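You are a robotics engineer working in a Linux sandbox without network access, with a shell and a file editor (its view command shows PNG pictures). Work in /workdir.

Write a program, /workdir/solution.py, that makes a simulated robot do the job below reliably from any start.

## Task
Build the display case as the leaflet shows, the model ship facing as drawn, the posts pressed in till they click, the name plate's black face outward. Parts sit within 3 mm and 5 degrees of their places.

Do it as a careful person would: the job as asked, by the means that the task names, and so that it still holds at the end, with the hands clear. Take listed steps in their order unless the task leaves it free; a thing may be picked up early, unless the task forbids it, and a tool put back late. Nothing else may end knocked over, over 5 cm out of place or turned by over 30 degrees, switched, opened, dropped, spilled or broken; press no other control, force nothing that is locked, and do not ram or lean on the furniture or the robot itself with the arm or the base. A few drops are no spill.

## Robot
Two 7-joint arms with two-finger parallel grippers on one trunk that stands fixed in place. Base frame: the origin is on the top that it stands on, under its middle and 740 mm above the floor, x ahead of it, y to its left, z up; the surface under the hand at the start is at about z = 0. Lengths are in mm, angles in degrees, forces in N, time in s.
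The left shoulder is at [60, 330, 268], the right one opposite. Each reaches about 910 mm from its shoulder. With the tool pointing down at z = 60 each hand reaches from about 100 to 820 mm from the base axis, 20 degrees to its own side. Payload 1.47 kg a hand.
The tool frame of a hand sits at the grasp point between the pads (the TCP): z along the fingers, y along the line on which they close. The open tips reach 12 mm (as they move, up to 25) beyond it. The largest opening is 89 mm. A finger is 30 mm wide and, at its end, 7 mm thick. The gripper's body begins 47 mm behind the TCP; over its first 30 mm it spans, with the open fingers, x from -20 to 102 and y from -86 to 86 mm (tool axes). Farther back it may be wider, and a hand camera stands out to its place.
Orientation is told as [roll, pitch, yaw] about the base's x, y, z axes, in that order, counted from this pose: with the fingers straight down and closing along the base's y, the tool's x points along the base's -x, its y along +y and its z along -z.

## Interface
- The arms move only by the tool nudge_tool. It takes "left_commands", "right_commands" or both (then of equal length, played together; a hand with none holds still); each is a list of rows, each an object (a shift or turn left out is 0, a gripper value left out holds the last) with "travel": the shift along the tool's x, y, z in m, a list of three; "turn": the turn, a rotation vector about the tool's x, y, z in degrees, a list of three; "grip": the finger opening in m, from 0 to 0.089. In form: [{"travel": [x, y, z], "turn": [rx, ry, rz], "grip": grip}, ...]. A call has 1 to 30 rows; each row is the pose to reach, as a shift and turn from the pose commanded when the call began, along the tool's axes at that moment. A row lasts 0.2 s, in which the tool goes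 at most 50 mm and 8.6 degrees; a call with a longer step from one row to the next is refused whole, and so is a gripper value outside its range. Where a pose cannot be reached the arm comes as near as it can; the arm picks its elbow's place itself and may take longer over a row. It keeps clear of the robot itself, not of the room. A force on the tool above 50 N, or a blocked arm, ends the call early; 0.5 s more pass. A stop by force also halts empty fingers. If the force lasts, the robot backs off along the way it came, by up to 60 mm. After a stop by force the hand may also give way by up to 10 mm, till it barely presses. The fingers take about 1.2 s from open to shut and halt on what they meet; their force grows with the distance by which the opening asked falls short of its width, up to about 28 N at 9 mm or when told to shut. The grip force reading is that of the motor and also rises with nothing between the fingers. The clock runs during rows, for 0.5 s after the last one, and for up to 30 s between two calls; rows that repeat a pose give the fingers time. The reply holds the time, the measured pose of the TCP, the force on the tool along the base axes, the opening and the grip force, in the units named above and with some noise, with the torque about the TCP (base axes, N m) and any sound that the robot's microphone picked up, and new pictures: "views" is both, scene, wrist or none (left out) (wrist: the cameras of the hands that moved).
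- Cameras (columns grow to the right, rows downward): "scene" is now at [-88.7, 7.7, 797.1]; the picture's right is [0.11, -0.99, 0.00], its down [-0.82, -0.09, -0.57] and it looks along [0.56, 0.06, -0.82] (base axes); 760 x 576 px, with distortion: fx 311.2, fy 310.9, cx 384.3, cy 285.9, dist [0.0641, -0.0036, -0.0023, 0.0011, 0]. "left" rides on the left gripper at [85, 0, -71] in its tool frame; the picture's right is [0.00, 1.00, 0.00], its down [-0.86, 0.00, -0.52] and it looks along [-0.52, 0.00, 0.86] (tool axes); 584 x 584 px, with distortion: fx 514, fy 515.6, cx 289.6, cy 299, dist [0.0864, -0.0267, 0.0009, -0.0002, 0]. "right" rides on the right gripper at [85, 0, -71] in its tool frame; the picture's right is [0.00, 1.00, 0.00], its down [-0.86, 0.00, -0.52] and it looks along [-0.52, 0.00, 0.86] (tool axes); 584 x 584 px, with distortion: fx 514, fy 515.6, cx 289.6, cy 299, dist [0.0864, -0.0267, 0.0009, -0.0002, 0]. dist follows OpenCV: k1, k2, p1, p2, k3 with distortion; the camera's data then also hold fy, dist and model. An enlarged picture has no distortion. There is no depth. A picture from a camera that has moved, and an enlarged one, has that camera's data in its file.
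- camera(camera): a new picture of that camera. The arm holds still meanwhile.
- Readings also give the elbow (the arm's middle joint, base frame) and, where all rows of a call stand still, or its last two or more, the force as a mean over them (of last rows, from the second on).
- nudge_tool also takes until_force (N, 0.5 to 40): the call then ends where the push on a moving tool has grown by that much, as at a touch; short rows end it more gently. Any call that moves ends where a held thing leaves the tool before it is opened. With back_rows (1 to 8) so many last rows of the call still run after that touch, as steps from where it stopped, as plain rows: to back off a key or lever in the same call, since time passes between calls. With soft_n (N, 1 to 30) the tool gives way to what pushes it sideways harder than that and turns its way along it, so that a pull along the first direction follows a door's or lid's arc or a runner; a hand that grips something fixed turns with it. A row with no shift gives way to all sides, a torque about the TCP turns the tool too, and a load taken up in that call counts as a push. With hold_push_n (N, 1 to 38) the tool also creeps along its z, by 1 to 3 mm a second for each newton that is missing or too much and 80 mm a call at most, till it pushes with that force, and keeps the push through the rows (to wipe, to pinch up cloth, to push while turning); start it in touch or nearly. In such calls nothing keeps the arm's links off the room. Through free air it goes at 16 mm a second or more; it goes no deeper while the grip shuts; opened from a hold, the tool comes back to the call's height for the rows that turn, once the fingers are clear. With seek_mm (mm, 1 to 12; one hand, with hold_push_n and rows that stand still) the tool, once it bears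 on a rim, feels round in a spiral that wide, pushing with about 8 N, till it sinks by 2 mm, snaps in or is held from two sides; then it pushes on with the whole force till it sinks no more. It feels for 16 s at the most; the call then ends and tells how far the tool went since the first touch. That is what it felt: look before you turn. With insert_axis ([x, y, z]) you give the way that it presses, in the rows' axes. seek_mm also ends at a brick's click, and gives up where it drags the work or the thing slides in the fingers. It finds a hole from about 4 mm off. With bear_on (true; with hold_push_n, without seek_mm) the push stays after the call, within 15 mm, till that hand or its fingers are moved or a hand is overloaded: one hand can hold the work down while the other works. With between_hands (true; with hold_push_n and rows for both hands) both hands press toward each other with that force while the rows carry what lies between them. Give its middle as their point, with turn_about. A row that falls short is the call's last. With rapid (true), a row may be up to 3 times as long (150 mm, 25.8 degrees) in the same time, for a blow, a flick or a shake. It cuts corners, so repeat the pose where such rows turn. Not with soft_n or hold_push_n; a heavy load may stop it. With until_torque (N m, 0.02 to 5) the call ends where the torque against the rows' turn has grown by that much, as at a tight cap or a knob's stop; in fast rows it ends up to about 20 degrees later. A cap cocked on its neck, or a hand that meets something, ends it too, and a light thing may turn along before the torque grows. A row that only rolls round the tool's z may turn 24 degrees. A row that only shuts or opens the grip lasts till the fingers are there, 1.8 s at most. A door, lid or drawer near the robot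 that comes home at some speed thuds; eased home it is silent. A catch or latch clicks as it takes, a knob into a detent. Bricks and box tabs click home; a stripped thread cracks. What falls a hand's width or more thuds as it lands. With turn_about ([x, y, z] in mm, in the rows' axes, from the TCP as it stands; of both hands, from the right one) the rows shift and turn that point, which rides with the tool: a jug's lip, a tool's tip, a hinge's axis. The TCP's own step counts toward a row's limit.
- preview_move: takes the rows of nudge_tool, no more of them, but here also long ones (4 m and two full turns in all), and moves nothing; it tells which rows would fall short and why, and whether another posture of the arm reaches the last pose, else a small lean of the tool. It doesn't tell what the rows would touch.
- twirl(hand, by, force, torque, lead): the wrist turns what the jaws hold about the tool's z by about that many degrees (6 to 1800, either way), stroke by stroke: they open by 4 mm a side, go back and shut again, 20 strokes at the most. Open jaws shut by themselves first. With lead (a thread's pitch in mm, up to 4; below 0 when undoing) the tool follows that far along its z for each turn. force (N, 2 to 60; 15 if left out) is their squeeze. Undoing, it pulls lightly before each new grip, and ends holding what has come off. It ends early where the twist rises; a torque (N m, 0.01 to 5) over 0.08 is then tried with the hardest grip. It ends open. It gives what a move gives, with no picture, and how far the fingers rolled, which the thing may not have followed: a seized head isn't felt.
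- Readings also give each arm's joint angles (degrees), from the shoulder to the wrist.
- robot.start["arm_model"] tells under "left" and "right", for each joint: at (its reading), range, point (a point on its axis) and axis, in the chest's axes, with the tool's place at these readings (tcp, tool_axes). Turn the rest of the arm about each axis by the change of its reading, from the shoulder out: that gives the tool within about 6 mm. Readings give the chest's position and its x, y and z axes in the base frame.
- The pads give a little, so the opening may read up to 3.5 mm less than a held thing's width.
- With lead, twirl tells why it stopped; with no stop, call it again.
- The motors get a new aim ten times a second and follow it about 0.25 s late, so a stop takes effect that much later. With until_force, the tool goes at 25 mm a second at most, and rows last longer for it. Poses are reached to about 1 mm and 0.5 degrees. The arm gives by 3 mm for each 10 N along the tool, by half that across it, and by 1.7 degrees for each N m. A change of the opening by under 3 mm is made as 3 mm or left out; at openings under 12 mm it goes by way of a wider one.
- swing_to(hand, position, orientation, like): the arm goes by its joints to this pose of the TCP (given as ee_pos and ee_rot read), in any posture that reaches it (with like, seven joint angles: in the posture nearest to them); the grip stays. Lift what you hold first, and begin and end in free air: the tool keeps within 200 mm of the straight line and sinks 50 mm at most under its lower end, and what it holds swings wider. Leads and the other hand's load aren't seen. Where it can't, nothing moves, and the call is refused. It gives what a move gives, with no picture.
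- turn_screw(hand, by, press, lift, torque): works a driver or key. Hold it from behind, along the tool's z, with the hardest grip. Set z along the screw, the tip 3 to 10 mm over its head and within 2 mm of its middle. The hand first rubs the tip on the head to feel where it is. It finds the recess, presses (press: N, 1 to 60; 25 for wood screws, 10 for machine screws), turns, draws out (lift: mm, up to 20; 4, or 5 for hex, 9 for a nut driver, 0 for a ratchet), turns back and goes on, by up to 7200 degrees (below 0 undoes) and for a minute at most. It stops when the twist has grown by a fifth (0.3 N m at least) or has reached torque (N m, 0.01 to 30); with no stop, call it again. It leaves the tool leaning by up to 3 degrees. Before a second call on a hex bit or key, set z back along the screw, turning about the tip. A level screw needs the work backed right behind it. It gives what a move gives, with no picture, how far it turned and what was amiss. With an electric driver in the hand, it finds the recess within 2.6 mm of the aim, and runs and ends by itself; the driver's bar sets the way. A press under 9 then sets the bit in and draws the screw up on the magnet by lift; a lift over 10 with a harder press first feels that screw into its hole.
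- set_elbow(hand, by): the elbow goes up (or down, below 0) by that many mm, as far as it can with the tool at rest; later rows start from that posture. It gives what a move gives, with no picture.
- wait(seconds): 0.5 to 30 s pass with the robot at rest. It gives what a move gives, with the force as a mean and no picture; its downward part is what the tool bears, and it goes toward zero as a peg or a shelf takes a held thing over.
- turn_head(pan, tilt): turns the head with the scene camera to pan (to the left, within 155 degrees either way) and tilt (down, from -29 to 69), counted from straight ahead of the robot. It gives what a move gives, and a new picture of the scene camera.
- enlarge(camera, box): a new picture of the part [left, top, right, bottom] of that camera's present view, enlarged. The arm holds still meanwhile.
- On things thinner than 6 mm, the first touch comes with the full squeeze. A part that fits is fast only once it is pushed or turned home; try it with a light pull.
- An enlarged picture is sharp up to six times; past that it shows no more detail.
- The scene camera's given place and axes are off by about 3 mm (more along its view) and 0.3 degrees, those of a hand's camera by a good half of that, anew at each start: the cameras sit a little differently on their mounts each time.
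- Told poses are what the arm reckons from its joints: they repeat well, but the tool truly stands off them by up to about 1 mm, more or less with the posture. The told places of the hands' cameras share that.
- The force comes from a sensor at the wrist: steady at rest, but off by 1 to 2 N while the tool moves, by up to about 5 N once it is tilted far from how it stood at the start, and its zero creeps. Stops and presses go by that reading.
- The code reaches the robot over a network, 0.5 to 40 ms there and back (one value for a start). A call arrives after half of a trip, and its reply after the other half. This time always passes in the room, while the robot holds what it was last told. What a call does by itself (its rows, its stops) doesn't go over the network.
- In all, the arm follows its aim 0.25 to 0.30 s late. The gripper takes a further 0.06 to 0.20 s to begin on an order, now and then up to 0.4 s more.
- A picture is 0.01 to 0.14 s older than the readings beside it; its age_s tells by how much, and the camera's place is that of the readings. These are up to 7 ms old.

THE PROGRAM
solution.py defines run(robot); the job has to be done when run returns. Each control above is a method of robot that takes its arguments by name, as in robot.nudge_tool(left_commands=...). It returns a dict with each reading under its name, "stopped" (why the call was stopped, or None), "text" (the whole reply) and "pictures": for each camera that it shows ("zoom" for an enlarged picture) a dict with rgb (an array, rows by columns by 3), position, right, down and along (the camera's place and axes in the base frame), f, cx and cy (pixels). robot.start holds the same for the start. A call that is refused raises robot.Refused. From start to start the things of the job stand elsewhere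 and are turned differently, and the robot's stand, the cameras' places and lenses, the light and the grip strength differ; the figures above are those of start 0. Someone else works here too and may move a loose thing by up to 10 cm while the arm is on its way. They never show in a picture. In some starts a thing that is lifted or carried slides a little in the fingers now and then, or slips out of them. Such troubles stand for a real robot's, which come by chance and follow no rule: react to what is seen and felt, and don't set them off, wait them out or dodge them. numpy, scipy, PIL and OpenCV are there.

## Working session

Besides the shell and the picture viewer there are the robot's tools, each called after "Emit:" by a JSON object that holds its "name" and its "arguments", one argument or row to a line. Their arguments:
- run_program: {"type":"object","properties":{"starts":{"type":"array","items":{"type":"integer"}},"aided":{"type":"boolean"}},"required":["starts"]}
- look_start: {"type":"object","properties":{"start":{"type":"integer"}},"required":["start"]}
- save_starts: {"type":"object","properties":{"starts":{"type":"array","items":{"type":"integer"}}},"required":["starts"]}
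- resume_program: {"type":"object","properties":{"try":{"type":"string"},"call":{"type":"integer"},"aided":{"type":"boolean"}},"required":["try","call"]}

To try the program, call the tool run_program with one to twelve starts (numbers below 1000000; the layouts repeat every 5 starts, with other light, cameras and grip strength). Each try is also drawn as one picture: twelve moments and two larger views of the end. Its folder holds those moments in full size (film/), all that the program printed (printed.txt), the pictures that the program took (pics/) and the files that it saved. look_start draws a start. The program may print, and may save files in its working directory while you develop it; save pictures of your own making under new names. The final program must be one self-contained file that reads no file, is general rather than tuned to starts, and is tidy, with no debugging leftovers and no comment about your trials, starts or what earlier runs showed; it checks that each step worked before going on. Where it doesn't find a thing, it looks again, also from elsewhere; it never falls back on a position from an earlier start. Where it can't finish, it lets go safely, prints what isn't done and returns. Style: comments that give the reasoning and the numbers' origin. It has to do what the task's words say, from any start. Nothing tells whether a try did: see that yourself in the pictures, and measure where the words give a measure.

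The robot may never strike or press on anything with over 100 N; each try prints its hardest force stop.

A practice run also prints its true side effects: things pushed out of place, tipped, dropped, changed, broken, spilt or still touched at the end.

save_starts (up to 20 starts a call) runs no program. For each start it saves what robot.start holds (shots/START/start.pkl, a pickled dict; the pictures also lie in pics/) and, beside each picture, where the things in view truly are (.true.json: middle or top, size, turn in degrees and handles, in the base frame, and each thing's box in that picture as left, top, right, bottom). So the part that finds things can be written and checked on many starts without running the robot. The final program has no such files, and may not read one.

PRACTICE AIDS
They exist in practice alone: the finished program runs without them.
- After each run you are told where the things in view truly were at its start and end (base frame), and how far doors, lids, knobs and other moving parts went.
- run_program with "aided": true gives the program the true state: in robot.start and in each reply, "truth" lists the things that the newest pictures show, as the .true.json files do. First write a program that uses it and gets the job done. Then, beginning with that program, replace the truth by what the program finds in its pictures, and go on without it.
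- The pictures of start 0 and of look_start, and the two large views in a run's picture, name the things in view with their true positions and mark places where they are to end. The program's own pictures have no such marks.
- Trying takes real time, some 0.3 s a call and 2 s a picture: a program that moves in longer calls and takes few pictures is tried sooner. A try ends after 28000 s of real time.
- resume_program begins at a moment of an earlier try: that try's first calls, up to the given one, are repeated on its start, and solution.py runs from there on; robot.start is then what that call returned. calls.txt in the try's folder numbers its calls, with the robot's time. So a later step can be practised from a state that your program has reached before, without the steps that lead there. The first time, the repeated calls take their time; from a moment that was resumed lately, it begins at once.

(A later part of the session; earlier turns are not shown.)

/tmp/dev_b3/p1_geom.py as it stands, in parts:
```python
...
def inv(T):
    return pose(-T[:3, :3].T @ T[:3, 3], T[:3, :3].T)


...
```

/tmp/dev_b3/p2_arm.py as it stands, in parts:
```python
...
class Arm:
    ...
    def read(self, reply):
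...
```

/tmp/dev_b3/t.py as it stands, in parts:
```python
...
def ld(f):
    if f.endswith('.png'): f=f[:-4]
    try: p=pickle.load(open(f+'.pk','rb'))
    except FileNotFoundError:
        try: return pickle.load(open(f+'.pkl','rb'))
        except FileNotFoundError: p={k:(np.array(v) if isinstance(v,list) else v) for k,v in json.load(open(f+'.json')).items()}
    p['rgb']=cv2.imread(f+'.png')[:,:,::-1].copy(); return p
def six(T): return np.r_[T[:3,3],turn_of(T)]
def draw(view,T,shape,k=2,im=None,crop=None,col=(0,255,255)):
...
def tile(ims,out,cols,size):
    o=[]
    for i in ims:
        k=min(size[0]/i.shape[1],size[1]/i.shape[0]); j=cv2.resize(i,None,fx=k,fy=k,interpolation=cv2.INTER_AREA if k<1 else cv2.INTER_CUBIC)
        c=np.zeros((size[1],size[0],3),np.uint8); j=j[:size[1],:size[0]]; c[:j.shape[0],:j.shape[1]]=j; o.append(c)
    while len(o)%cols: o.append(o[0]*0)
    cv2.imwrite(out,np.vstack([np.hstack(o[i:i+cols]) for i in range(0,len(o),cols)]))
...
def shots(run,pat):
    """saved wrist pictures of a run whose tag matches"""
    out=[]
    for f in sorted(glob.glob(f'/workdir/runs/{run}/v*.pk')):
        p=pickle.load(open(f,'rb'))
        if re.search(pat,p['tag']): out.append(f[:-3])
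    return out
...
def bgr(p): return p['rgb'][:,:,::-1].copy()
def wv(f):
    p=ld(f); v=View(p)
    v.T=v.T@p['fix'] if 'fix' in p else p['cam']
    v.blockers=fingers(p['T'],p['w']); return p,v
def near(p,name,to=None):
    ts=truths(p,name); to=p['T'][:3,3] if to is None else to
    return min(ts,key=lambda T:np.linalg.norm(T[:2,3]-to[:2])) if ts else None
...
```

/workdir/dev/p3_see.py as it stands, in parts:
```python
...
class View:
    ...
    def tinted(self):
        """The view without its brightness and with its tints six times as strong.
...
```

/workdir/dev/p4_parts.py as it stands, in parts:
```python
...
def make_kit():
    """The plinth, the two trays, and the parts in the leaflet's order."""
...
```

Emit:
{"name": "run_program", "arguments": {
  "starts": [36,37,38,39,40,41,42,43,44,45,46,47],
  "aided": true
}}

```text
start 36: the program ran to its end; ended at 657 s after 418 calls; force stops 0; side effects: none; picture: runs/027_start36/film.png
truly, at the start (base frame, mm): plinth middle [480.0, 190.0, 11.0], turned 42.0 degrees; star backdrop middle [194.0, 50.0, 53.0], turned 56.0 degrees; wide pane middle [230.0, 26.0, 53.0], turned 56.0 degrees; narrow pane middle [265.0, 2.0, 53.0], turned 56.0 degrees; narrow pane middle [301.0, -22.0, 53.0], turned 56.0 degrees; name plate middle [337.0, -46.0, 20.0], turned 56.0 degrees; model ship middle [699.0, 302.0, 35.0], turned 48.0 degrees; case lid middle [619.0, 373.0, 20.0], turned 48.0 degrees; corner post middle [499.0, 384.0, 60.0], turned 48.0 degrees; corner post middle [531.0, 420.0, 60.0], turned 48.0 degrees; corner post middle [564.0, 456.0, 60.0], turned 48.0 degrees; corner post middle [596.0, 491.0, 60.0], turned 48.0 degrees; display case leaflet middle [322.0, 489.0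, 133.0], turned 55.0 degrees; post tray middle [630.0, 363.0, 10.0], turned 48.0 degrees; pane tray middle [265.0, 2.0, 11.0], turned 56.0 degrees
truly, at the end (base frame, mm): plinth middle [481.0, 190.0, 11.0], turned 42.0 degrees; star backdrop middle [448.0, 226.0, 67.0], turned -138.0 degrees; wide pane middle [504.0, 164.0, 67.0], turned -138.0 degrees; narrow pane middle [523.0, 236.0, 67.0], turned 132.0 degrees; narrow pane middle [430.0, 154.0, 67.0], turned 132.0 degrees; name plate middle [518.0, 148.0, 26.0], turned 42.0 degrees; model ship middle [477.0, 196.0, 46.0], turned 42.0 degrees; case lid middle [476.0, 195.0, 122.0], turned 42.0 degrees; corner post middle [402.0, 185.0, 62.0], turned 42.0 degrees; corner post middle [494.0, 268.0, 62.0], turned 42.0 degrees; corner post middle [458.0, 123.0, 62.0], turned 42.0 degrees; corner post middle [550.0, 205.0, 62.0], turned 42.0 degrees; display case leaflet middle [322.0, 489.0, 133.0], turned 55.0 degrees; post tray middle [630.0, 363.0, 10.0], turned 48.0 degrees
ship: the ship is not where it was
ship: stopped in row 6 (left hand): the held thing left the tool; the commanded pose is now the measured one

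start 37: the program ran to its end; ended at 583 s after 413 calls; force stops 0; side effects: none; picture: runs/027_start37/film.png
truly, at the start (base frame, mm): plinth middle [447.0, 121.0, 11.0], turned 74.0 degrees; star backdrop middle [350.0, -102.0, 53.0], turned 91.0 degrees; wide pane middle [393.0, -102.0, 53.0], turned 91.0 degrees; narrow pane middle [436.0, -101.0, 53.0], turned 91.0 degrees; narrow pane middle [479.0, -101.0, 53.0], turned 91.0 degrees; name plate middle [522.0, -100.0, 20.0], turned 91.0 degrees; model ship middle [526.0, 363.0, 35.0], turned 89.0 degrees; case lid middle [418.0, 363.0, 20.0], turned 89.0 degrees; corner post middle [322.0, 292.0, 60.0], turned 89.0 degrees; corner post middle [322.0, 340.0, 60.0], turned 89.0 degrees; corner post middle [323.0, 388.0, 60.0], turned 89.0 degrees; corner post middle [323.0, 435.0, 60.0], turned 89.0 degrees; pane tray middle [435.0, -101.0, 11.0], turned 91.0 degrees; post tray middle [434.0, 362.0, 10.0], turned 89.0 degrees; display case leaflet middle [165.0, -9.0, 133.0], turned 90.0 degrees
truly, at the end (base frame, mm): plinth middle [447.0, 121.0, 11.0], turned 74.0 degrees; star backdrop middle [400.0, 134.0, 67.0], turned 74.0 degrees; wide pane middle [481.0, 111.0, 67.0], turned 74.0 degrees; narrow pane middle [457.0, 183.0, 67.0], turned 164.0 degrees; narrow pane middle [424.0, 63.0, 67.0], turned 164.0 degrees; name plate middle [501.0, 106.0, 26.0], turned 74.0 degrees; model ship middle [441.0, 123.0, 46.0], turned 74.0 degrees; case lid middle [441.0, 123.0, 122.0], turned 74.0 degrees; corner post middle [383.0, 75.0, 62.0], turned 74.0 degrees; corner post middle [417.0, 194.0, 62.0], turned 74.0 degrees; corner post middle [464.0, 52.0, 62.0], turned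 74.0 degrees; corner post middle [498.0, 171.0, 62.0], turned 74.0 degrees; post tray middle [434.0, 362.0, 10.0], turned 89.0 degrees
narrow pane: the narrow pane stops 91 mm over its seat
narrow pane: the narrow pane stops 92 mm over its seat

start 38: the program ran to its end; ended at 568 s after 381 calls; force stops 0; side effects: none; picture: runs/027_start38/film.png
truly, at the start (base frame, mm): plinth middle [408.0, 36.0, 11.0], turned 96.0 degrees; star backdrop middle [361.0, -203.0, 53.0], turned 88.0 degrees; wide pane middle [404.0, -205.0, 53.0], turned 88.0 degrees; narrow pane middle [447.0, -207.0, 53.0], turned 88.0 degrees; narrow pane middle [490.0, -209.0, 53.0], turned 88.0 degrees; name plate middle [533.0, -210.0, 20.0], turned 88.0 degrees; model ship middle [546.0, 263.0, 35.0], turned 89.0 degrees; case lid middle [438.0, 263.0, 20.0], turned 89.0 degrees; corner post middle [341.0, 192.0, 60.0], turned 89.0 degrees; corner post middle [341.0, 240.0, 60.0], turned 89.0 degrees; corner post middle [342.0, 288.0, 60.0], turned 89.0 degrees; corner post middle [342.0, 336.0, 60.0], turned 89.0 degrees; post tray middle [454.0, 263.0, 10.0], turned 89.0 degrees; pane tray middle [446.0, -207.0, 11.0], turned 88.0 degrees; display case leaflet middle [178.0, 38.0, 133.0], turned 95.0 degrees
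truly, at the end (base frame, mm): plinth middle [408.0, 36.0, 11.0], turned 96.0 degrees; star backdrop middle [360.0, 30.0, 67.0], turned 96.0 degrees; wide pane middle [443.0, 40.0, 67.0], turned 96.0 degrees; narrow pane middle [395.0, 97.0, 67.0], turned 6.0 degrees; narrow pane middle [409.0, -26.0, 67.0], turned 6.0 degrees; name plate middle [464.0, 42.0, 26.0], turned 96.0 degrees; model ship middle [401.0, 36.0, 46.0], turned 96.0 degrees; case lid middle [402.0, 34.0, 122.0], turned 96.0 degrees; corner post middle [367.0, -31.0, 62.0], turned 6.0 degrees; corner post middle [353.0, 92.0, 62.0], turned 6.0 degrees; corner post middle [450.0, -22.0, 62.0], turned 6.0 degrees; corner post middle [436.0, 101.0, 62.0], turned 96.0 degrees; post tray middle [453.0, 263.0, 10.0], turned 89.0 degrees; pane tray middle [446.0, -207.0, 11.0], turned 88.0 degrees

start 39: the program ran to its end; ended at 560 s after 374 calls; force stops 0; side effects: none; picture: runs/027_start39/film.png
truly, at the start (base frame, mm): plinth middle [395.0, -6.0, 11.0], turned 93.0 degrees; star backdrop middle [359.0, -216.0, 53.0], turned 86.0 degrees; wide pane middle [401.0, -219.0, 53.0], turned 86.0 degrees; narrow pane middle [444.0, -222.0, 53.0], turned 86.0 degrees; narrow pane middle [487.0, -225.0, 53.0], turned 86.0 degrees; name plate middle [530.0, -228.0, 20.0], turned 86.0 degrees; model ship middle [520.0, 249.0, 35.0], turned 85.0 degrees; case lid middle [412.0, 257.0, 20.0], turned 85.0 degrees; corner post middle [311.0, 193.0, 60.0], turned 85.0 degrees; corner post middle [315.0, 241.0, 60.0], turned 85.0 degrees; corner post middle [319.0, 289.0, 60.0], turned 85.0 degrees; corner post middle [322.0, 337.0, 60.0], turned 85.0 degrees; display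 case leaflet middle [164.0, -40.0, 133.0], turned 90.0 degrees; post tray middle [428.0, 256.0, 10.0], turned 85.0 degrees; pane tray middle [443.0, -222.0, 11.0], turned 86.0 degrees
truly, at the end (base frame, mm): plinth middle [396.0, -7.0, 11.0], turned 93.0 degrees; star backdrop middle [347.0, -10.0, 67.0], turned 93.0 degrees; wide pane middle [431.0, -5.0, 67.0], turned 93.0 degrees; narrow pane middle [385.0, 54.0, 67.0], turned 3.0 degrees; narrow pane middle [392.0, -69.0, 67.0], turned 3.0 degrees; name plate middle [451.0, -4.0, 26.0], turned 93.0 degrees; model ship middle [389.0, -7.0, 46.0], turned 93.0 degrees; case lid middle [389.0, -8.0, 122.0], turned 93.0 degrees; corner post middle [350.0, -72.0, 62.0], turned 4.0 degrees; corner post middle [343.0, 52.0, 62.0], turned 3.0 degrees; corner post middle [434.0, -67.0, 62.0], turned 3.0 degrees; corner post middle [427.0, 57.0, 62.0], turned 93.0 degrees; post tray middle [428.0, 256.0, 10.0], turned 85.0 degrees; pane tray middle [443.0, -222.0, 11.0], turned 86.0 degrees

start 40: the program ran to its end; ended at 556 s after 372 calls; force stops 0; side effects: none; picture: runs/027_start40/film.png
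truly, at the start (base frame, mm): plinth middle [438.0, 8.0, 11.0], turned 95.0 degrees; star backdrop middle [359.0, -219.0, 53.0], turned 93.0 degrees; wide pane middle [402.0, -217.0, 53.0], turned 93.0 degrees; narrow pane middle [445.0, -214.0, 53.0], turned 93.0 degrees; narrow pane middle [488.0, -212.0, 53.0], turned 93.0 degrees; name plate middle [531.0, -210.0, 20.0], turned 93.0 degrees; model ship middle [546.0, 260.0, 35.0], turned 87.0 degrees; case lid middle [438.0, 265.0, 20.0], turned 87.0 degrees; corner post middle [338.0, 199.0, 60.0], turned 87.0 degrees; corner post middle [340.0, 247.0, 60.0], turned 87.0 degrees; corner post middle [343.0, 295.0, 60.0], turned 87.0 degrees; corner post middle [346.0, 343.0, 60.0], turned 87.0 degrees; post tray middle [454.0, 264.0, 10.0], turned 87.0 degrees; pane tray middle [444.0, -214.0, 11.0], turned 93.0 degrees; display case leaflet middle [188.0, 60.0, 133.0], turned 90.0 degrees
truly, at the end (base frame, mm): plinth middle [439.0, 8.0, 11.0], turned 95.0 degrees; star backdrop middle [390.0, 4.0, 67.0], turned 95.0 degrees; wide pane middle [473.0, 11.0, 67.0], turned 95.0 degrees; narrow pane middle [427.0, 69.0, 67.0], turned 5.0 degrees; narrow pane middle [437.0, -54.0, 67.0], turned 5.0 degrees; name plate middle [494.0, 13.0, 26.0], turned 95.0 degrees; model ship middle [432.0, 8.0, 46.0], turned 95.0 degrees; case lid middle [432.0, 7.0, 122.0], turned 95.0 degrees; corner post middle [396.0, -58.0, 62.0], turned 5.0 degrees; corner post middle [384.0, 65.0, 62.0], turned 95.0 degrees; corner post middle [479.0, -51.0, 62.0], turned 5.0 degrees; corner post middle [468.0, 73.0, 62.0], turned 95.0 degrees; post tray middle [454.0, 264.0, 10.0], turned 87.0 degrees; pane tray middle [444.0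, -214.0, 11.0], turned 93.0 degrees

start 41: the program ran to its end; ended at 528 s after 353 calls; force stops 0; side effects: none; picture: runs/027_start41/film.png
truly, at the start (base frame, mm): plinth middle [480.0, 190.0, 11.0], turned 42.0 degrees; star backdrop middle [194.0, 50.0, 53.0], turned 56.0 degrees; wide pane middle [230.0, 26.0, 53.0], turned 56.0 degrees; narrow pane middle [265.0, 2.0, 53.0], turned 56.0 degrees; narrow pane middle [301.0, -22.0, 53.0], turned 56.0 degrees; name plate middle [337.0, -46.0, 20.0], turned 56.0 degrees; model ship middle [699.0, 301.0, 35.0], turned 48.0 degrees; case lid middle [619.0, 373.0, 20.0], turned 48.0 degrees; corner post middle [499.0, 384.0, 60.0], turned 48.0 degrees; corner post middle [531.0, 420.0, 60.0], turned 48.0 degrees; corner post middle [564.0, 456.0, 60.0], turned 48.0 degrees; corner post middle [596.0, 491.0, 60.0], turned 48.0 degrees; display case leaflet middle [322.0, 489.0, 133.0], turned 55.0 degrees; pane tray middle [265.0, 2.0, 11.0], turned 56.0 degrees; post tray middle [631.0, 362.0, 10.0], turned 48.0 degrees
truly, at the end (base frame, mm): plinth middle [480.0, 190.0, 11.0], turned 42.0 degrees; star backdrop middle [447.0, 226.0, 67.0], turned -138.0 degrees; wide pane middle [503.0, 163.0, 67.0], turned -138.0 degrees; narrow pane middle [521.0, 236.0, 67.0], turned 132.0 degrees; narrow pane middle [429.0, 153.0, 67.0], turned 132.0 degrees; name plate middle [517.0, 148.0, 26.0], turned 42.0 degrees; model ship middle [476.0, 195.0, 46.0], turned 42.0 degrees; case lid middle [475.0, 194.0, 122.0], turned 42.0 degrees; corner post middle [401.0, 184.0, 62.0], turned 42.0 degrees; corner post middle [493.0, 267.0, 62.0], turned 42.0 degrees; corner post middle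 [457.0, 122.0, 62.0], turned 42.0 degrees; corner post middle [549.0, 205.0, 62.0], turned 42.0 degrees; display case leaflet middle [322.0, 489.0, 133.0], turned 55.0 degrees; post tray middle [631.0, 362.0, 10.0], turned 48.0 degrees

start 42: the program ran to its end; ended at 657 s after 453 calls; force stops 0; side effects: none; picture: runs/027_start42/film.png
truly, at the start (base frame, mm): plinth middle [447.0, 121.0, 11.0], turned 74.0 degrees; star backdrop middle [350.0, -102.0, 53.0], turned 91.0 degrees; wide pane middle [393.0, -102.0, 53.0], turned 91.0 degrees; narrow pane middle [436.0, -101.0, 53.0], turned 91.0 degrees; narrow pane middle [479.0, -101.0, 53.0], turned 91.0 degrees; name plate middle [522.0, -100.0, 20.0], turned 91.0 degrees; model ship middle [526.0, 362.0, 35.0], turned 89.0 degrees; case lid middle [418.0, 362.0, 20.0], turned 89.0 degrees; corner post middle [322.0, 291.0, 60.0], turned 89.0 degrees; corner post middle [322.0, 339.0, 60.0], turned 89.0 degrees; corner post middle [323.0, 387.0, 60.0], turned 89.0 degrees; corner post middle [323.0, 435.0, 60.0], turned 89.0 degrees; post tray middle [434.0, 362.0, 10.0], turned 89.0 degrees; pane tray middle [435.0, -101.0, 11.0], turned 91.0 degrees; display case leaflet middle [165.0, -9.0, 133.0], turned 90.0 degrees
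truly, at the end (base frame, mm): plinth middle [449.0, 120.0, 11.0], turned 74.0 degrees; star backdrop middle [402.0, 134.0, 67.0], turned 74.0 degrees; wide pane middle [482.0, 110.0, 67.0], turned 74.0 degrees; narrow pane middle [459.0, 182.0, 67.0], turned 164.0 degrees; narrow pane middle [425.0, 63.0, 67.0], turned 164.0 degrees; name plate middle [503.0, 105.0, 26.0], turned 74.0 degrees; model ship middle [442.0, 123.0, 46.0], turned 74.0 degrees; case lid middle [443.0, 122.0, 122.0], turned 74.0 degrees; corner post middle [385.0, 74.0, 62.0], turned 74.0 degrees; corner post middle [419.0, 194.0, 62.0], turned 74.0 degrees; corner post middle [465.0, 51.0, 62.0], turned 74.0 degrees; corner post middle [500.0, 170.0, 62.0], turned 74.0 degrees; post tray middle [434.0, 362.0, 10.0], turned 89.0 degrees
ship: the ship is not where it was
narrow pane: the narrow pane stops 91 mm over its seat
narrow pane: the narrow pane stops 92 mm over its seat
narrow pane: the narrow pane stops 91 mm over its seat

start 43: the program ran to its end; ended at 637 s after 412 calls; force stops 0; side effects: none; picture: runs/027_start43/film.png
truly, at the start (base frame, mm): plinth middle [408.0, 36.0, 11.0], turned 96.0 degrees; star backdrop middle [361.0, -203.0, 53.0], turned 88.0 degrees; wide pane middle [404.0, -205.0, 53.0], turned 88.0 degrees; narrow pane middle [447.0, -207.0, 53.0], turned 88.0 degrees; narrow pane middle [490.0, -209.0, 53.0], turned 88.0 degrees; name plate middle [533.0, -210.0, 20.0], turned 88.0 degrees; model ship middle [546.0, 263.0, 35.0], turned 89.0 degrees; case lid middle [438.0, 263.0, 20.0], turned 89.0 degrees; corner post middle [341.0, 192.0, 60.0], turned 89.0 degrees; corner post middle [341.0, 240.0, 60.0],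 turned 89.0 degrees; corner post middle [342.0, 288.0, 60.0], turned 89.0 degrees; corner post middle [342.0, 336.0, 60.0], turned 89.0 degrees; post tray middle [454.0, 263.0, 10.0], turned 89.0 degrees; pane tray middle [446.0, -207.0, 11.0], turned 88.0 degrees; display case leaflet middle [178.0, 38.0, 133.0], turned 95.0 degrees
truly, at the end (base frame, mm): plinth middle [408.0, 35.0, 11.0], turned 97.0 degrees; star backdrop middle [360.0, 29.0, 67.0], turned 97.0 degrees; wide pane middle [443.0, 39.0, 67.0], turned 97.0 degrees; narrow pane middle [394.0, 96.0, 67.0], turned 6.0 degrees; narrow pane middle [408.0, -27.0, 67.0], turned 7.0 degrees; name plate middle [464.0, 41.0, 26.0], turned 96.0 degrees; model ship middle [401.0, 36.0, 46.0], turned 97.0 degrees; case lid middle [402.0, 34.0, 122.0], turned 96.0 degrees; corner post middle [367.0, -32.0, 62.0], turned 7.0 degrees; corner post middle [352.0, 91.0, 62.0], turned 7.0 degrees; corner post middle [450.0, -22.0, 62.0], turned 7.0 degrees; corner post middle [436.0, 101.0, 62.0], turned 97.0 degrees; post tray middle [453.0, 263.0, 10.0], turned 89.0 degrees; pane tray middle [446.0, -207.0, 11.0], turned 88.0 degrees
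narrow pane: stopped in row 5 (right hand): the held thing left the tool; the commanded pose is now the measured one

start 44: the program ran to its end; ended at 573 s after 394 calls; force stops 0; side effects: none; picture: runs/027_start44/film.png
truly, at the start (base frame, mm): plinth middle [395.0, -6.0, 11.0], turned 93.0 degrees; star backdrop middle [359.0, -216.0, 53.0], turned 86.0 degrees; wide pane middle [401.0, -219.0, 53.0], turned 86.0 degrees; narrow pane middle [444.0, -222.0, 53.0], turned 86.0 degrees; narrow pane middle [487.0, -225.0, 53.0], turned 86.0 degrees; name plate middle [530.0, -228.0, 20.0], turned 86.0 degrees; model ship middle [520.0, 249.0, 35.0], turned 85.0 degrees; case lid middle [412.0, 257.0, 20.0], turned 85.0 degrees; corner post middle [311.0, 193.0, 60.0], turned 85.0 degrees; corner post middle [315.0, 241.0, 60.0], turned 85.0 degrees; corner post middle [319.0, 289.0, 60.0], turned 85.0 degrees; corner post middle [322.0, 337.0, 60.0], turned 85.0 degrees; post tray middle [428.0, 256.0, 10.0], turned 85.0 degrees; display case leaflet middle [164.0, -40.0, 133.0], turned 90.0 degrees; pane tray middle [443.0, -222.0, 11.0], turned 86.0 degrees
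truly, at the end (base frame, mm): plinth middle [396.0, -8.0, 11.0], turned 94.0 degrees; star backdrop middle [347.0, -11.0, 67.0], turned 94.0 degrees; wide pane middle [431.0, -5.0, 67.0], turned 94.0 degrees; narrow pane middle [385.0, 54.0, 67.0], turned 4.0 degrees; narrow pane middle [393.0, -70.0, 67.0], turned 4.0 degrees; name plate middle [451.0, -4.0, 26.0], turned 94.0 degrees; model ship middle [388.0, -7.0, 46.0], turned 94.0 degrees; case lid middle [389.0, -8.0, 122.0], turned 94.0 degrees; corner post middle [351.0, -73.0, 62.0], turned 4.0 degrees; corner post middle [343.0, 51.0, 62.0], turned 4.0 degrees; corner post middle [435.0, -67.0, 62.0], turned 4.0 degrees; corner post middle [426.0, 56.0, 62.0], turned 94.0 degrees; post tray middle [428.0, 256.0, 10.0], turned 85.0 degrees; pane tray middle [443.0, -222.0, 11.0], turned 86.0 degrees

start 45: the program ran to its end; ended at 553 s after 372 calls; force stops 0; side effects: none; picture: runs/027_start45/film.png
truly, at the start (base frame, mm): plinth middle [438.0, 8.0, 11.0], turned 95.0 degrees; star backdrop middle [359.0, -219.0, 53.0], turned 93.0 degrees; wide pane middle [402.0, -216.0, 53.0], turned 93.0 degrees; narrow pane middle [445.0, -214.0, 53.0], turned 93.0 degrees; narrow pane middle [488.0, -212.0, 53.0], turned 93.0 degrees; name plate middle [531.0, -210.0, 20.0], turned 93.0 degrees; model ship middle [546.0, 260.0, 35.0], turned 87.0 degrees; case lid middle [438.0, 265.0, 20.0], turned 87.0 degrees; corner post middle [338.0, 199.0, 60.0], turned 87.0 degrees; corner post middle [340.0, 247.0, 60.0], turned 87.0 degrees; corner post middle [343.0, 295.0, 60.0], turned 87.0 degrees; corner post middle [346.0, 343.0, 60.0], turned 87.0 degrees; post tray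 middle [454.0, 264.0, 10.0], turned 87.0 degrees; display case leaflet middle [188.0, 60.0, 133.0], turned 90.0 degrees; pane tray middle [444.0, -214.0, 11.0], turned 93.0 degrees
truly, at the end (base frame, mm): plinth middle [439.0, 8.0, 11.0], turned 95.0 degrees; star backdrop middle [390.0, 4.0, 67.0], turned 95.0 degrees; wide pane middle [474.0, 11.0, 67.0], turned 95.0 degrees; narrow pane middle [427.0, 69.0, 67.0], turned 5.0 degrees; narrow pane middle [437.0, -55.0, 67.0], turned 5.0 degrees; name plate middle [495.0, 13.0, 26.0], turned 95.0 degrees; model ship middle [432.0, 8.0, 46.0], turned 95.0 degrees; case lid middle [433.0, 7.0, 122.0], turned 95.0 degrees; corner post middle [395.0, -58.0, 62.0], turned 5.0 degrees; corner post middle [385.0, 65.0, 62.0], turned 95.0 degrees; corner post middle [479.0, -51.0, 62.0], turned 5.0 degrees; corner post middle [469.0, 72.0, 62.0], turned 95.0 degrees; post tray middle [454.0, 264.0, 10.0], turned 87.0 degrees; pane tray middle [444.0, -214.0, 11.0], turned 93.0 degrees

start 46: the program ran to its end; ended at 539 s after 365 calls; force stops 0; side effects: none; picture: runs/027_start46/film.png
truly, at the start (base frame, mm): plinth middle [480.0, 190.0, 11.0], turned 42.0 degrees; star backdrop middle [194.0, 50.0, 53.0], turned 56.0 degrees; wide pane middle [230.0, 26.0, 53.0], turned 56.0 degrees; narrow pane middle [265.0, 2.0, 53.0], turned 56.0 degrees; narrow pane middle [301.0, -22.0, 53.0], turned 56.0 degrees; name plate middle [337.0, -46.0, 20.0], turned 56.0 degrees; model ship middle [699.0, 302.0, 35.0], turned 48.0 degrees; case lid middle [619.0, 373.0, 20.0], turned 48.0 degrees; corner post middle [499.0, 384.0, 60.0], turned 48.0 degrees; corner post middle [531.0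, 420.0, 60.0], turned 48.0 degrees; corner post middle [564.0, 456.0, 60.0], turned 48.0 degrees; corner post middle [596.0, 491.0, 60.0], turned 48.0 degrees; display case leaflet middle [322.0, 489.0, 133.0], turned 55.0 degrees; pane tray middle [265.0, 2.0, 11.0], turned 56.0 degrees; post tray middle [630.0, 363.0, 10.0], turned 48.0 degrees
truly, at the end (base frame, mm): plinth middle [480.0, 190.0, 11.0], turned 42.0 degrees; star backdrop middle [447.0, 226.0, 67.0], turned -138.0 degrees; wide pane middle [503.0, 164.0, 67.0], turned -138.0 degrees; narrow pane middle [521.0, 236.0, 67.0], turned 132.0 degrees; narrow pane middle [428.0, 154.0, 67.0], turned 132.0 degrees; name plate middle [517.0, 148.0, 26.0], turned 42.0 degrees; model ship middle [476.0, 196.0, 46.0], turned 42.0 degrees; case lid middle [475.0, 195.0, 122.0], turned 42.0 degrees; corner post middle [401.0, 185.0, 62.0], turned 42.0 degrees; corner post middle [493.0, 268.0, 62.0], turned 42.0 degrees; corner post middle [457.0, 122.0, 62.0], turned 42.0 degrees; corner post middle [549.0, 205.0, 62.0], turned 42.0 degrees; display case leaflet middle [322.0, 489.0, 133.0], turned 55.0 degrees; post tray middle [630.0, 362.0, 10.0], turned 48.0 degrees

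start 47: the program ran to its end; ended at 539 s after 368 calls; force stops 0; side effects: none; picture: runs/027_start47/film.png
truly, at the start (base frame, mm): plinth middle [447.0, 121.0, 11.0], turned 74.0 degrees; star backdrop middle [350.0, -102.0, 53.0], turned 91.0 degrees; wide pane middle [393.0, -102.0, 53.0], turned 91.0 degrees; narrow pane middle [436.0, -101.0, 53.0], turned 91.0 degrees; narrow pane middle [479.0, -101.0, 53.0], turned 91.0 degrees; name plate middle [522.0, -100.0, 20.0], turned 91.0 degrees; model ship middle [526.0, 362.0, 35.0], turned 89.0 degrees; case lid middle [418.0, 362.0, 20.0], turned 89.0 degrees; corner post middle [322.0, 291.0, 60.0], turned 89.0 degrees; corner post middle [322.0, 339.0, 60.0], turned 89.0 degrees; corner post middle [323.0, 387.0, 60.0], turned 89.0 degrees; corner post middle [323.0, 435.0, 60.0], turned 89.0 degrees; pane tray middle [435.0, -101.0, 11.0], turned 91.0 degrees; post tray middle [434.0, 362.0, 10.0], turned 89.0 degrees; display case leaflet middle [165.0, -9.0, 133.0], turned 90.0 degrees
truly, at the end (base frame, mm): plinth middle [447.0, 121.0, 11.0], turned 74.0 degrees; star backdrop middle [400.0, 134.0, 67.0], turned 74.0 degrees; wide pane middle [481.0, 111.0, 67.0], turned 74.0 degrees; narrow pane middle [458.0, 182.0, 67.0], turned 164.0 degrees; narrow pane middle [423.0, 63.0, 67.0], turned 164.0 degrees; name plate middle [501.0, 106.0, 26.0], turned 74.0 degrees; model ship middle [441.0, 124.0, 46.0], turned 74.0 degrees; case lid middle [441.0, 123.0, 122.0], turned 74.0 degrees; corner post middle [383.0, 75.0, 62.0], turned 74.0 degrees; corner post middle [418.0, 194.0, 62.0], turned 74.0 degrees; corner post middle [464.0, 52.0, 62.0], turned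 74.0 degrees; corner post middle [498.0, 171.0, 62.0], turned 74.0 degrees; post tray middle [434.0, 362.0, 10.0], turned 89.0 degrees
```

```bash
cd /workdir; ls runs/027_start42 | grep -v '^[vs][0-9]'; dev/sm 027; dev/rs 027_start36 027_start43 027_start42; for s in 36 42; do dev/lg runs/027_start$s '^#' | awk '/pick ship/{f=1} /carry ship/{exit} f' | head -12; done
```

```text
calls.txt
film
film.png
log.txt
pics
printed.txt
solution.py
027_start36 418 calls; low: settle ship=0.02 fit still_there=0.52
  @54 pick ship: the ship is not where it was
  @85 carry ship: stopped in row 6 (left hand): the held thing left the tool; the commanded pose is now the measured one
  @179 slide post [0.7, 0.0, 2.3] [0.0, 0.2, -0.0] 0.29 best 0.69
  @216 insert post short -4.9
027_start37 413 calls; low: fit still_there=0.30
  @111 insert post short -9.1
  @142 insert post short -13.9
  @173 insert post short -9.8
  @204 insert post short -14.2
  @269 insert narrow pane: the narrow pane stops 91 mm over its seat
  @284 insert narrow pane: the narrow pane stops 92 mm over its seat
027_start38 381 calls; low: fit still_there=0.52
  @230 insert star backdrop short 7.0
027_start39 374 calls; low: follow ship=0.54 fit still_there=0.15
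  @109 insert post short -11.6
  @139 insert post short -4.4
  @170 insert post short -11.8
  @200 insert post short -5.5
027_start40 372 calls; low: settle plinth=0.54 settle post=0.53
  @127 slide post [3.4, 0.2, -4.1] [-0.1, 3.4, -0.0] 0.54 best 0.64
  @137 slide post [-1.2, -0.0, 3.2] [0.2, -2.4, 0.0] 0.49 best 0.69
027_start41 353 calls; low: fit still_there=0.19
  @151 insert post short -6.6
  @341 slide name plate [-0.2, -0.2, 2.1] [-0.0, -0.5, 0.1] 0.80 best 0.80
027_start42 453 calls; low: settle ship=0.03 fit still_there=0.46
  @61 pick ship: the ship is not where it was
  @175 slide post [-0.8, -0.0, 2.7] [0.0, 0.4, -0.0] 0.28 best 0.71
  @275 insert narrow pane: the narrow pane stops 91 mm over its seat
  @290 insert narrow pane: the narrow pane stops 92 mm over its seat
  @305 insert narrow pane: the narrow pane stops 91 mm over its seat
  @385 insert wide pane short 18.4
027_start43 412 calls; low: fit still_there=0.46
  @75 slide ship [-3.3, 0.1, 6.1] [0.0, -5.5, 0.2] 0.18 best 0.72
  @277 carry narrow pane: stopped in row 5 (right hand): the held thing left the tool; the commanded pose is now the measured one
  @404 slide name plate [-0.1, -0.0, 2.2] [0.0, -1.3, 0.0] 0.44 best 0.86
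027_start44 394 calls; low: fit still_there=0.49
  @74 slide ship [-0.9, -0.2, 4.2] [0.0, -2.6, 0.0] 0.18 best 0.76
  @325 insert wide pane short 3.3
027_start45 372 calls; low: fit still_there=0.43
  @104 insert post short -3.3
  @135 insert post short -7.1
  @168 insert post short -9.0
  @199 insert post short -6.8
027_start46 365 calls; low: follow ship=0.54 fit still_there=0.24

027_start47 368 calls; low: fit still_there=0.40
  @136 insert post short -4.8
== 027_start36

MISHAP the ship is not where it was
MISHAP stopped in row 6 (left hand): the held thing left the tool; the commanded pose is now the measured one
FOUND ship  mid [475.3,195.6,51.5] z [0.0,0.0,1.0] TRUE [476.0,196.0,46.0] tilt 0
PLAN 18 left lean 0 w16 final at [3.0,0.0,56.0] area 442  0
== 027_start43

MISHAP stopped in row 5 (right hand): the held thing left the tool; the commanded pose is now the measured one
FOUND narrow pane home mid [489.2,-208.6,53.3] z [0.0,0.0,1.0] TRUE [490.0,-209.0,53.0] tilt 0
== 027_start42

MISHAP the ship is not where it was
MISHAP the narrow pane stops 91 mm over its seat
MISHAP the narrow pane stops 92 mm over its seat
MISHAP the narrow pane stops 91 mm over its seat
# pick ship
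#  settle ship [6.4,-9.3,0.2,-0.4] 0.76
#  settle ship [0.6,2.7,-0.1,-1.7] 0.14
#  MISHAP the ship is not where it was
# recover ship
# pick ship
#  settle ship [-14.0,2.6,-0.1,0.2] 0.19
#  SEARCH ship [589.0,247.0,132.0] 0.41/0.85 0.23/0.56 0.00/0.28 0.03/0.22
#  settle ship [0.0,-0.2,-0.0,-0.0] 0.02
#  SEARCH ship [666.0,268.0,47.0] 0.85/1.61 0.25/0.66 0.30/0.61 0.17/0.52
#  settle ship [-0.1,0.4,0.2,-0.0] 0.76
#  settle ship [0.6,-0.4,0.3,-0.1] 0.62
# pick ship
#  settle ship [1.4,-0.3,-0.1,-1.0] 0.73
#  settle ship [0.2,-0.2,0.1,-0.2] 0.03
#  MISHAP the ship is not where it was
# recover ship
# pick ship
#  settle ship [0.6,0.0,0.0,0.1] 0.05
#  SEARCH ship [526.0,302.0,90.0] 0.82/1.57 0.28/0.74 0.08/0.25 0.04/0.20
#  settle ship [0.1,0.1,-0.0,-0.1] 0.74
#  settle ship [0.2,-0.0,0.2,0.0] 0.89
```

```bash
cd /workdir; cat > /tmp/n1.py <<'E'
exec(open('/workdir/dev/t.py').read())
for run in ('027_start37','027_start42','027_start47','016_start27','016_start32'):
    print(run)
    for f in shots(run,'(carry|pick) (narrow|star|wide)'):
        p=ld(f); W=p['world']; out=[]
        if p['T'][2,3]>225 and 'pick' in p['tag']: continue
        if p['T'][2,3]>228 : continue
        for nm,key in (('plinth','plinth0'),('pane tray','pane tray2')):
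            t=near(p,nm)
            if t is not None and (nm=='plinth')==('carry' in p['tag']): out.append('%s %s'%(nm,np.round(six(inv(t)@W[key])[[0,1,5]],1)))
        print(' ',f[-4:],p['tag'],p['T'][:3,3].round(1),*out)
E
python3 /tmp/n1.py | head -70; dev/lg runs/027_start42 . 200 | awk '/pick narrow/{f=1} /pick wide/{exit} f' | grep -E "MISHAP|TOUCH|short|VERI|refit" | cut -c1-170
```

```text
027_start37
  v224 pick star backdrop [ 351.9 -101.4  131.5] pane tray [ 0.5 -1.6 -0.3]
  v233 carry star backdrop [441.   95.9 227. ] plinth [ 0.9 -0.6  0.1]
  v237 carry star backdrop [400.7 134.3 220.7] plinth [ 0.6 -0.8  0.2]
  v251 pick narrow pane [ 437.4 -100.8  130.8] pane tray [ 0.5 -1.5 -0.3]
  v260 carry narrow pane [473.6 113.8 227.2] plinth [ 0.6 -0.5  0.2]
  v264 carry narrow pane [458.4 182.8 220.9] plinth [ 0.8 -0.8  0.1]
  v275 carry narrow pane [473.6 113.7 226.8] plinth [ 0.6 -0.7  0.1]
  v279 carry narrow pane [457.6 182.4 220.7] plinth [ 0.6 -0.6  0.1]
  v290 carry narrow pane [473.3 114.2 226.8] plinth [ 0.7 -0.5  0.1]
  v294 carry narrow pane [458.2 184.7 220.4] plinth [ 0.8 -0.3  0.1]
  v308 pick narrow pane [ 480.2 -100.3  131.2] pane tray [ 0.7 -1.5 -0.3]
  v317 carry narrow pane [472.6 114.3 227.2] plinth [ 0.7 -0.4  0.1]
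  v321 carry narrow pane [423.1  64.3 221.4] plinth [ 1.1 -0.3  0. ]
  v335 pick wide pane [ 394.  -100.9  130.5] pane tray [ 0.6 -1.4 -0.2]
  v344 carry wide pane [440.7  96.3 227.1] plinth [ 1.  -0.5  0.1]
  v348 carry wide pane [481.1 111.4 221.6] plinth [ 0.8 -0.5  0.1]
027_start42
  v230 pick star backdrop [ 350.5 -102.6  131.6] pane tray [-0.6 -0.1 -0.6]
  v239 carry star backdrop [440.9  94.3 227.3] plinth [-0.4  1.1  0.3]
  v243 carry star backdrop [401.6 134.8 221.1] plinth [ 0.5  0.4 -0.2]
  v257 pick narrow pane [ 436.4 -102.   131.5] pane tray [-0.4 -0.1 -0.6]
  v266 carry narrow pane [474.3 112.6 227.5] plinth [ 0.4  0.6 -0.2]
  v270 carry narrow pane [460.2 181.2 221.9] plinth [ 0.2  0.4 -0.3]
  v281 carry narrow pane [473.7 112.9 226.8] plinth [ 0.1  0.4 -0.3]
  v285 carry narrow pane [459.7 180.6 221.7] plinth [ 0.4  0.5 -0.3]
  v296 carry narrow pane [474.  112.7 227.3] plinth [ 0.2  0.6 -0.3]
  v300 carry narrow pane [460.1 182.7 221.8] plinth [ 0.2  0.4 -0.3]
  v322 carry narrow pane [473.7 112.9 226.9] plinth [ 0.1  0.4 -0.3]
  v326 carry narrow pane [459.3 181.9 221.8] plinth [ 0.1  0.2 -0.3]
  v340 pick narrow pane [ 479.  -100.6  130.6] pane tray [-0.2 -0.2 -0.5]
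  v349 carry narrow pane [474.5 112.9 226.8] plinth [-0.1  0.2 -0.3]
  v353 carry narrow pane [424.6  63.3 220. ] plinth [ 0.2  0.4 -0.3]
  v367 pick wide pane [ 393.  -101.9  130.6] pane tray [-0.2 -0.3 -0.5]
  v376 carry wide pane [442.1  94.6 226.7] plinth [ 0.4  0.3 -0.3]
  v380 carry wide pane [482.6 110.4 220. ] plinth [ 0.1  0.2 -0.3]
027_start47
  v209 pick star backdrop [ 350.  -102.1  131.6] pane tray [-0.2  0.2 -0.4]
  v218 carry star backdrop [439.4  95.9 226.5] plinth [-0.2  1.1 -0.3]
  v222 carry star backdrop [399.6 134.4 220.6] plinth [-0.2  1.  -0.2]
  v237 pick narrow pane [ 436.  -100.3  130.3] pane tray [ 0.1  0.5 -0.4]
  v246 carry narrow pane [472.7 113.7 226.7] plinth [-0.   0.1 -0.2]
  v250 carry narrow pane [457.2 182.7 220.9] plinth [ 0.1  0.2 -0.3]
  v264 pick narrow pane [478.  -99.7 131.4] pane tray [ 0.1  0.7 -0.4]
  v273 carry narrow pane [472.  113.9 226.8] plinth [-0.1  0.3 -0.3]
  v277 carry narrow pane [422.9  63.  220.3] plinth [-0.1  0.4 -0.3]
  v291 pick wide pane [ 393.  -101.1  130.9] pane tray [-0.1  0.1 -0.4]
  v300 carry wide pane [440.   95.5 226.7] plinth [-0.1  0.2 -0.3]
  v304 carry wide pane [480.9 111.4 220.7] plinth [-0.3  0.1 -0.3]
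016_start27
  v211 pick star backdrop [ 348.5 -101.7  131.4] pane tray [-0.5  1.6 -0.5]
  v220 carry star backdrop [438.1  95.6 227.3] plinth [-1.7  0.8 -0.3]
  v224 carry star backdrop [399.1 134.6 221.5] plinth [-1.3  0.7 -0.2]
  v246 pick narrow pane [ 434.8 -101.3  131.4] pane tray [-0.6  1.5 -0.5]
  v255 carry narrow pane [472.  113.3 227.1] plinth [-1.3  0.6 -0.2]
  v259 carry narrow pane [456.9 181.7 220.8] plinth [-1.6  0.8 -0.2]
  v270 carry narrow pane [471.9 113.  226.9] plinth [-1.7  0.6 -0.2]
  v274 carry narrow pane [456.9 180.9 220.9] plinth [-1.5  0.8 -0.2]
  v283 carry narrow pane [471.5 113.5 227. ] plinth [-1.6  0.7 -0.2]
  v287 carry narrow pane [457.6 183.5 221.4] plinth [-1.4  0.8 -0.3]
  v296 carry narrow pane [471.2 113.3 226.7] plinth [-1.8  1.6 -0.3]
  v300 carry narrow pane [456.6 182.4 220.7] plinth [-1.5  1.4 -0.5]
  v314 pick narrow pane [ 477.9 -100.9  131.5] pane tray [-0.7  1.7 -0.5]
  v323 carry narrow pane [471.1 113.3 227. ] plinth [-1.6  1.3 -0.5]
  v327 carry narrow pane [421.7  63.4 221.1] plinth [-1.5  1.5 -0.5]
  v349 pick wide pane [ 391.8 -101.   131.5] pane tray [-0.4  1.6 -0.5]
  v358 carry wide pane [438.8  95.6 226.6] plinth [-1.5  1.5 -0.5]
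  v362 carry wide pane [480.5 111.3 221.4] plinth [-1.5  1.  -0.5]
016_start32
  v208 pick star backdrop [ 350.6 -102.8  130.7] pane tray [-0.7  0.  -0.3]
272 l {'until_force': 5} n=30 [0.5,-0.0,100.0] | p=[459.8,181.4,191.5] r=[0.0,-0.1,163.6] F=[-0.8,0.8,0.4] M=[-0.08,0.04,0.01] w=2.8 gf=25.2 TOUCH 
273 l {'until_force': 7} n=30 [0.5,-0.0,94.8] | p=[459.8,181.3,191.6] r=[0.1,-0.1,163.6] F=[-1.1,0.4,0.8] M=[0.0,0.06,0.01] w=2.8 gf=25.0 TOUCH 
#  MISHAP the narrow pane stops 91 mm over its seat
287 l {'until_force': 5} n=30 [0.5,-0.1,99.8] | p=[459.7,180.3,193.0] r=[-0.1,-0.2,163.7] F=[0.0,0.4,0.2] M=[-0.11,-0.03,0.0] w=2.8 gf=24.6 TOUCH 
288 l {'until_force': 7} n=30 [0.5,-0.1,96.3] | p=[460.1,180.1,193.0] r=[-0.1,-0.1,163.6] F=[0.8,-0.1,0.9] M=[-0.08,0.01,0.0] w=2.8 gf=25.2 TOUCH 
#  MISHAP the narrow pane stops 92 mm over its seat
302 l {'until_force': 5} n=30 [0.5,0.0,100.0] | p=[461.1,182.6,192.2] r=[0.0,-0.2,163.6] F=[0.0,0.1,1.0] M=[-0.04,0.0,0.0] w=2.8 gf=25.1 TOUCH 
303 l {'until_force': 7} n=30 [0.5,0.0,95.5] | p=[460.1,182.5,191.6] r=[0.0,-0.1,163.7] F=[-0.7,0.3,0.7] M=[-0.05,0.04,0.02] w=2.8 gf=24.8 TOUCH 
#  MISHAP the narrow pane stops 91 mm over its seat
#  refit 2 1.5 [-2.0,1.1,0.3,-0.6,0.9,2.4] 0.38
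#  refit 2 6 [-2.9,3.2,-0.4,-1.1,2.1,6.0] 0.36
#  VERIFIED w2.8 final at [-0.6,0.0,78.7] z [0.01,0.0,-1.0] x [-1.0,0.0,-0.01] area 650
328 l {'until_force': 5} n=30 [0.6,0.0,99.9] | p=[459.3,181.8,100.9] r=[0.1,-0.3,163.9] F=[-0.2,0.5,1.0] M=[-0.07,-0.05,0.0] w=2.8 gf=25.4 TOUCH 
#  short 0.2
355 l {'until_force': 5} n=30 [0.5,-0.0,99.9] | p=[424.7,63.0,99.5] r=[0.1,-0.2,163.8] F=[-0.2,0.4,1.0] M=[-0.05,0.05,0.0] w=2.8 gf=24.3 TOUCH 
#  short 0.3
```

```bash
cd /workdir; for d in runs/02[0-5]_*; do dev/lg $d '^# ' 200 | awk -v d=${d##*/} '/^# pass_on/{n=$3" "$4} /refit [123] (1.5|6) /{print d,n,$0}'; done | grep -v post | sed 's/#  refit//' | head -60; cat > /tmp/v1.py <<'E'
exec(open('/workdir/dev/t.py').read())
ims=[]
for f in shots('027_start42','verify'):
    p,v=wv(f); T=p['world']['narrow pane9']; part=make_kit()[3][6]
    ims+= [bgr(p), draw(v.tinted if 0 else v,T,part.outline,k=1)]
    t=v.tinted.rgb; ims.append(np.clip(t/4,0,255).astype(np.uint8)[:,:,::-1])
tile(ims,'/tmp/a.png',3,(520,520))
E
python3 /tmp/v1.py
```

```text
021_start0 narrow pane  3 1.5 [-0.3,2.1,-1.6,0.7,0.0,0.7] 0.58
021_start0 narrow pane  3 6 [-0.3,2.1,-1.6,0.7,0.1,0.7] 0.57
022_start1 star backdrop  3 1.5 [1.9,-0.2,0.3,-0.0,-0.4,0.1] 0.67
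022_start1 star backdrop  3 6 [1.9,-0.3,0.3,-0.0,-0.4,0.0] 0.69
022_start1 narrow pane  3 1.5 [0.6,0.4,0.9,-0.0,-0.1,-0.1] 0.78
022_start1 narrow pane  3 6 [0.6,0.4,0.9,-0.0,-0.1,-0.1] 0.79
022_start1 narrow pane  3 1.5 [-0.4,0.4,0.1,0.3,0.2,0.0] 0.70
022_start1 narrow pane  3 6 [-0.4,0.4,0.1,0.3,0.2,0.0] 0.70
022_start1 narrow pane  2 1.5 [0.6,0.2,0.0,0.1,-0.7,0.2] 0.66
022_start1 narrow pane  2 6 [0.7,0.3,0.1,0.1,-0.7,0.2] 0.64
022_start2 narrow pane  3 1.5 [-0.2,-2.6,-1.7,-0.0,-0.6,-0.3] 0.44
022_start2 narrow pane  3 6 [-0.7,0.5,-6.9,3.1,-0.2,-0.1] 0.53
022_start4 narrow pane  3 1.5 [2.2,-0.2,-2.4,-0.2,-4.2,0.1] 0.62
022_start4 narrow pane  3 6 [2.2,-0.2,-2.5,-0.2,-4.2,0.1] 0.63
022_start5 narrow pane  3 1.5 [4.4,-0.4,-0.4,1.4,-3.8,-0.4] 0.37
022_start5 narrow pane  3 6 [4.2,-0.4,-3.9,1.4,-3.5,-0.4] 0.31
022_start5 narrow pane  2 1.5 [-0.8,-0.2,1.3,-0.1,-0.4,0.4] 0.66
022_start5 narrow pane  2 6 [-0.8,-0.2,1.3,-0.1,-0.4,0.4] 0.66
022_start5 wide pane  2 1.5 [-2.8,0.6,-0.2,0.5,1.7,-0.3] 0.27
022_start5 wide pane  2 6 [-2.9,0.7,-6.7,0.5,1.5,-0.3] 0.56
022_start5 wide pane  2 1.5 [-0.1,-0.0,0.9,-0.1,-0.2,0.4] 0.49
022_start5 wide pane  2 6 [-0.1,-0.0,0.8,-0.1,-0.2,0.4] 0.49
022_start5 name plate  3 1.5 [-0.4,-2.9,24.3,0.6,179.6,7.8] 0.81
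022_start5 name plate  3 6 [-0.4,-2.9,24.3,0.6,179.6,7.8] 0.81
022_start5 name plate  3 1.5 [-0.9,-1.4,-1.1,-3.5,-0.0,0.2] 0.77
022_start5 name plate  3 6 [-0.9,-1.4,-1.1,-3.5,-0.0,0.2] 0.76
022_start5 name plate  3 1.5 [-0.0,0.1,0.9,-0.3,0.6,1.1] 0.69
022_start5 name plate  3 6 [-0.0,6.6,2.1,16.6,0.3,0.5] 0.58
025_start1 star backdrop  3 1.5 [1.4,-0.4,0.9,-0.1,-0.2,0.2] 0.75
025_start1 star backdrop  3 6 [1.4,-0.4,0.9,-0.1,-0.2,0.2] 0.75
025_start1 narrow pane  3 1.5 [-0.4,0.7,0.4,0.0,0.1,0.0] 0.77
025_start1 narrow pane  3 6 [-0.3,0.7,0.4,0.0,0.0,0.0] 0.77
025_start1 narrow pane  3 1.5 [-0.1,0.8,0.4,0.4,0.3,-0.0] 0.68
025_start1 narrow pane  3 6 [-0.2,0.8,0.4,0.4,0.3,-0.0] 0.69
025_start1 narrow pane  2 1.5 [0.6,0.4,-1.1,0.0,-0.2,-0.0] 0.72
025_start1 narrow pane  2 6 [0.6,0.4,-1.1,0.0,-0.2,-0.0] 0.71
025_start1 wide pane  2 1.5 [-0.6,0.1,-1.8,-0.3,0.4,0.3] 0.71
025_start1 wide pane  2 6 [-0.5,0.0,-1.9,-0.2,0.5,0.2] 0.71
025_start1 wide pane  2 1.5 [-0.0,-0.2,-0.5,0.3,0.0,0.3] 0.66
025_start1 wide pane  2 6 [0.0,-0.2,-0.5,0.3,0.0,0.3] 0.66
025_start1 wide pane  2 1.5 [0.1,0.4,0.2,0.2,0.1,0.2] 0.64
025_start1 wide pane  2 6 [0.2,0.4,0.2,0.2,0.1,0.2] 0.63
025_start1 name plate  3 1.5 [0.8,-0.1,24.5,0.2,-179.9,1.2] 0.56
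025_start1 name plate  3 6 [0.8,-0.1,24.5,179.5,0.2,-0.1] 0.72
025_start4 star backdrop  2 1.5 [-3.8,-0.3,-3.8,0.2,4.5,-0.3] 0.92
025_start4 star backdrop  2 6 [-3.7,-0.3,-3.8,0.2,4.5,-0.3] 0.92
025_start4 star backdrop  2 1.5 [-1.1,0.2,0.5,-0.3,-0.0,-0.1] 0.70
025_start4 star backdrop  2 6 [-1.1,0.2,0.6,-0.3,-0.0,-0.1] 0.70
```

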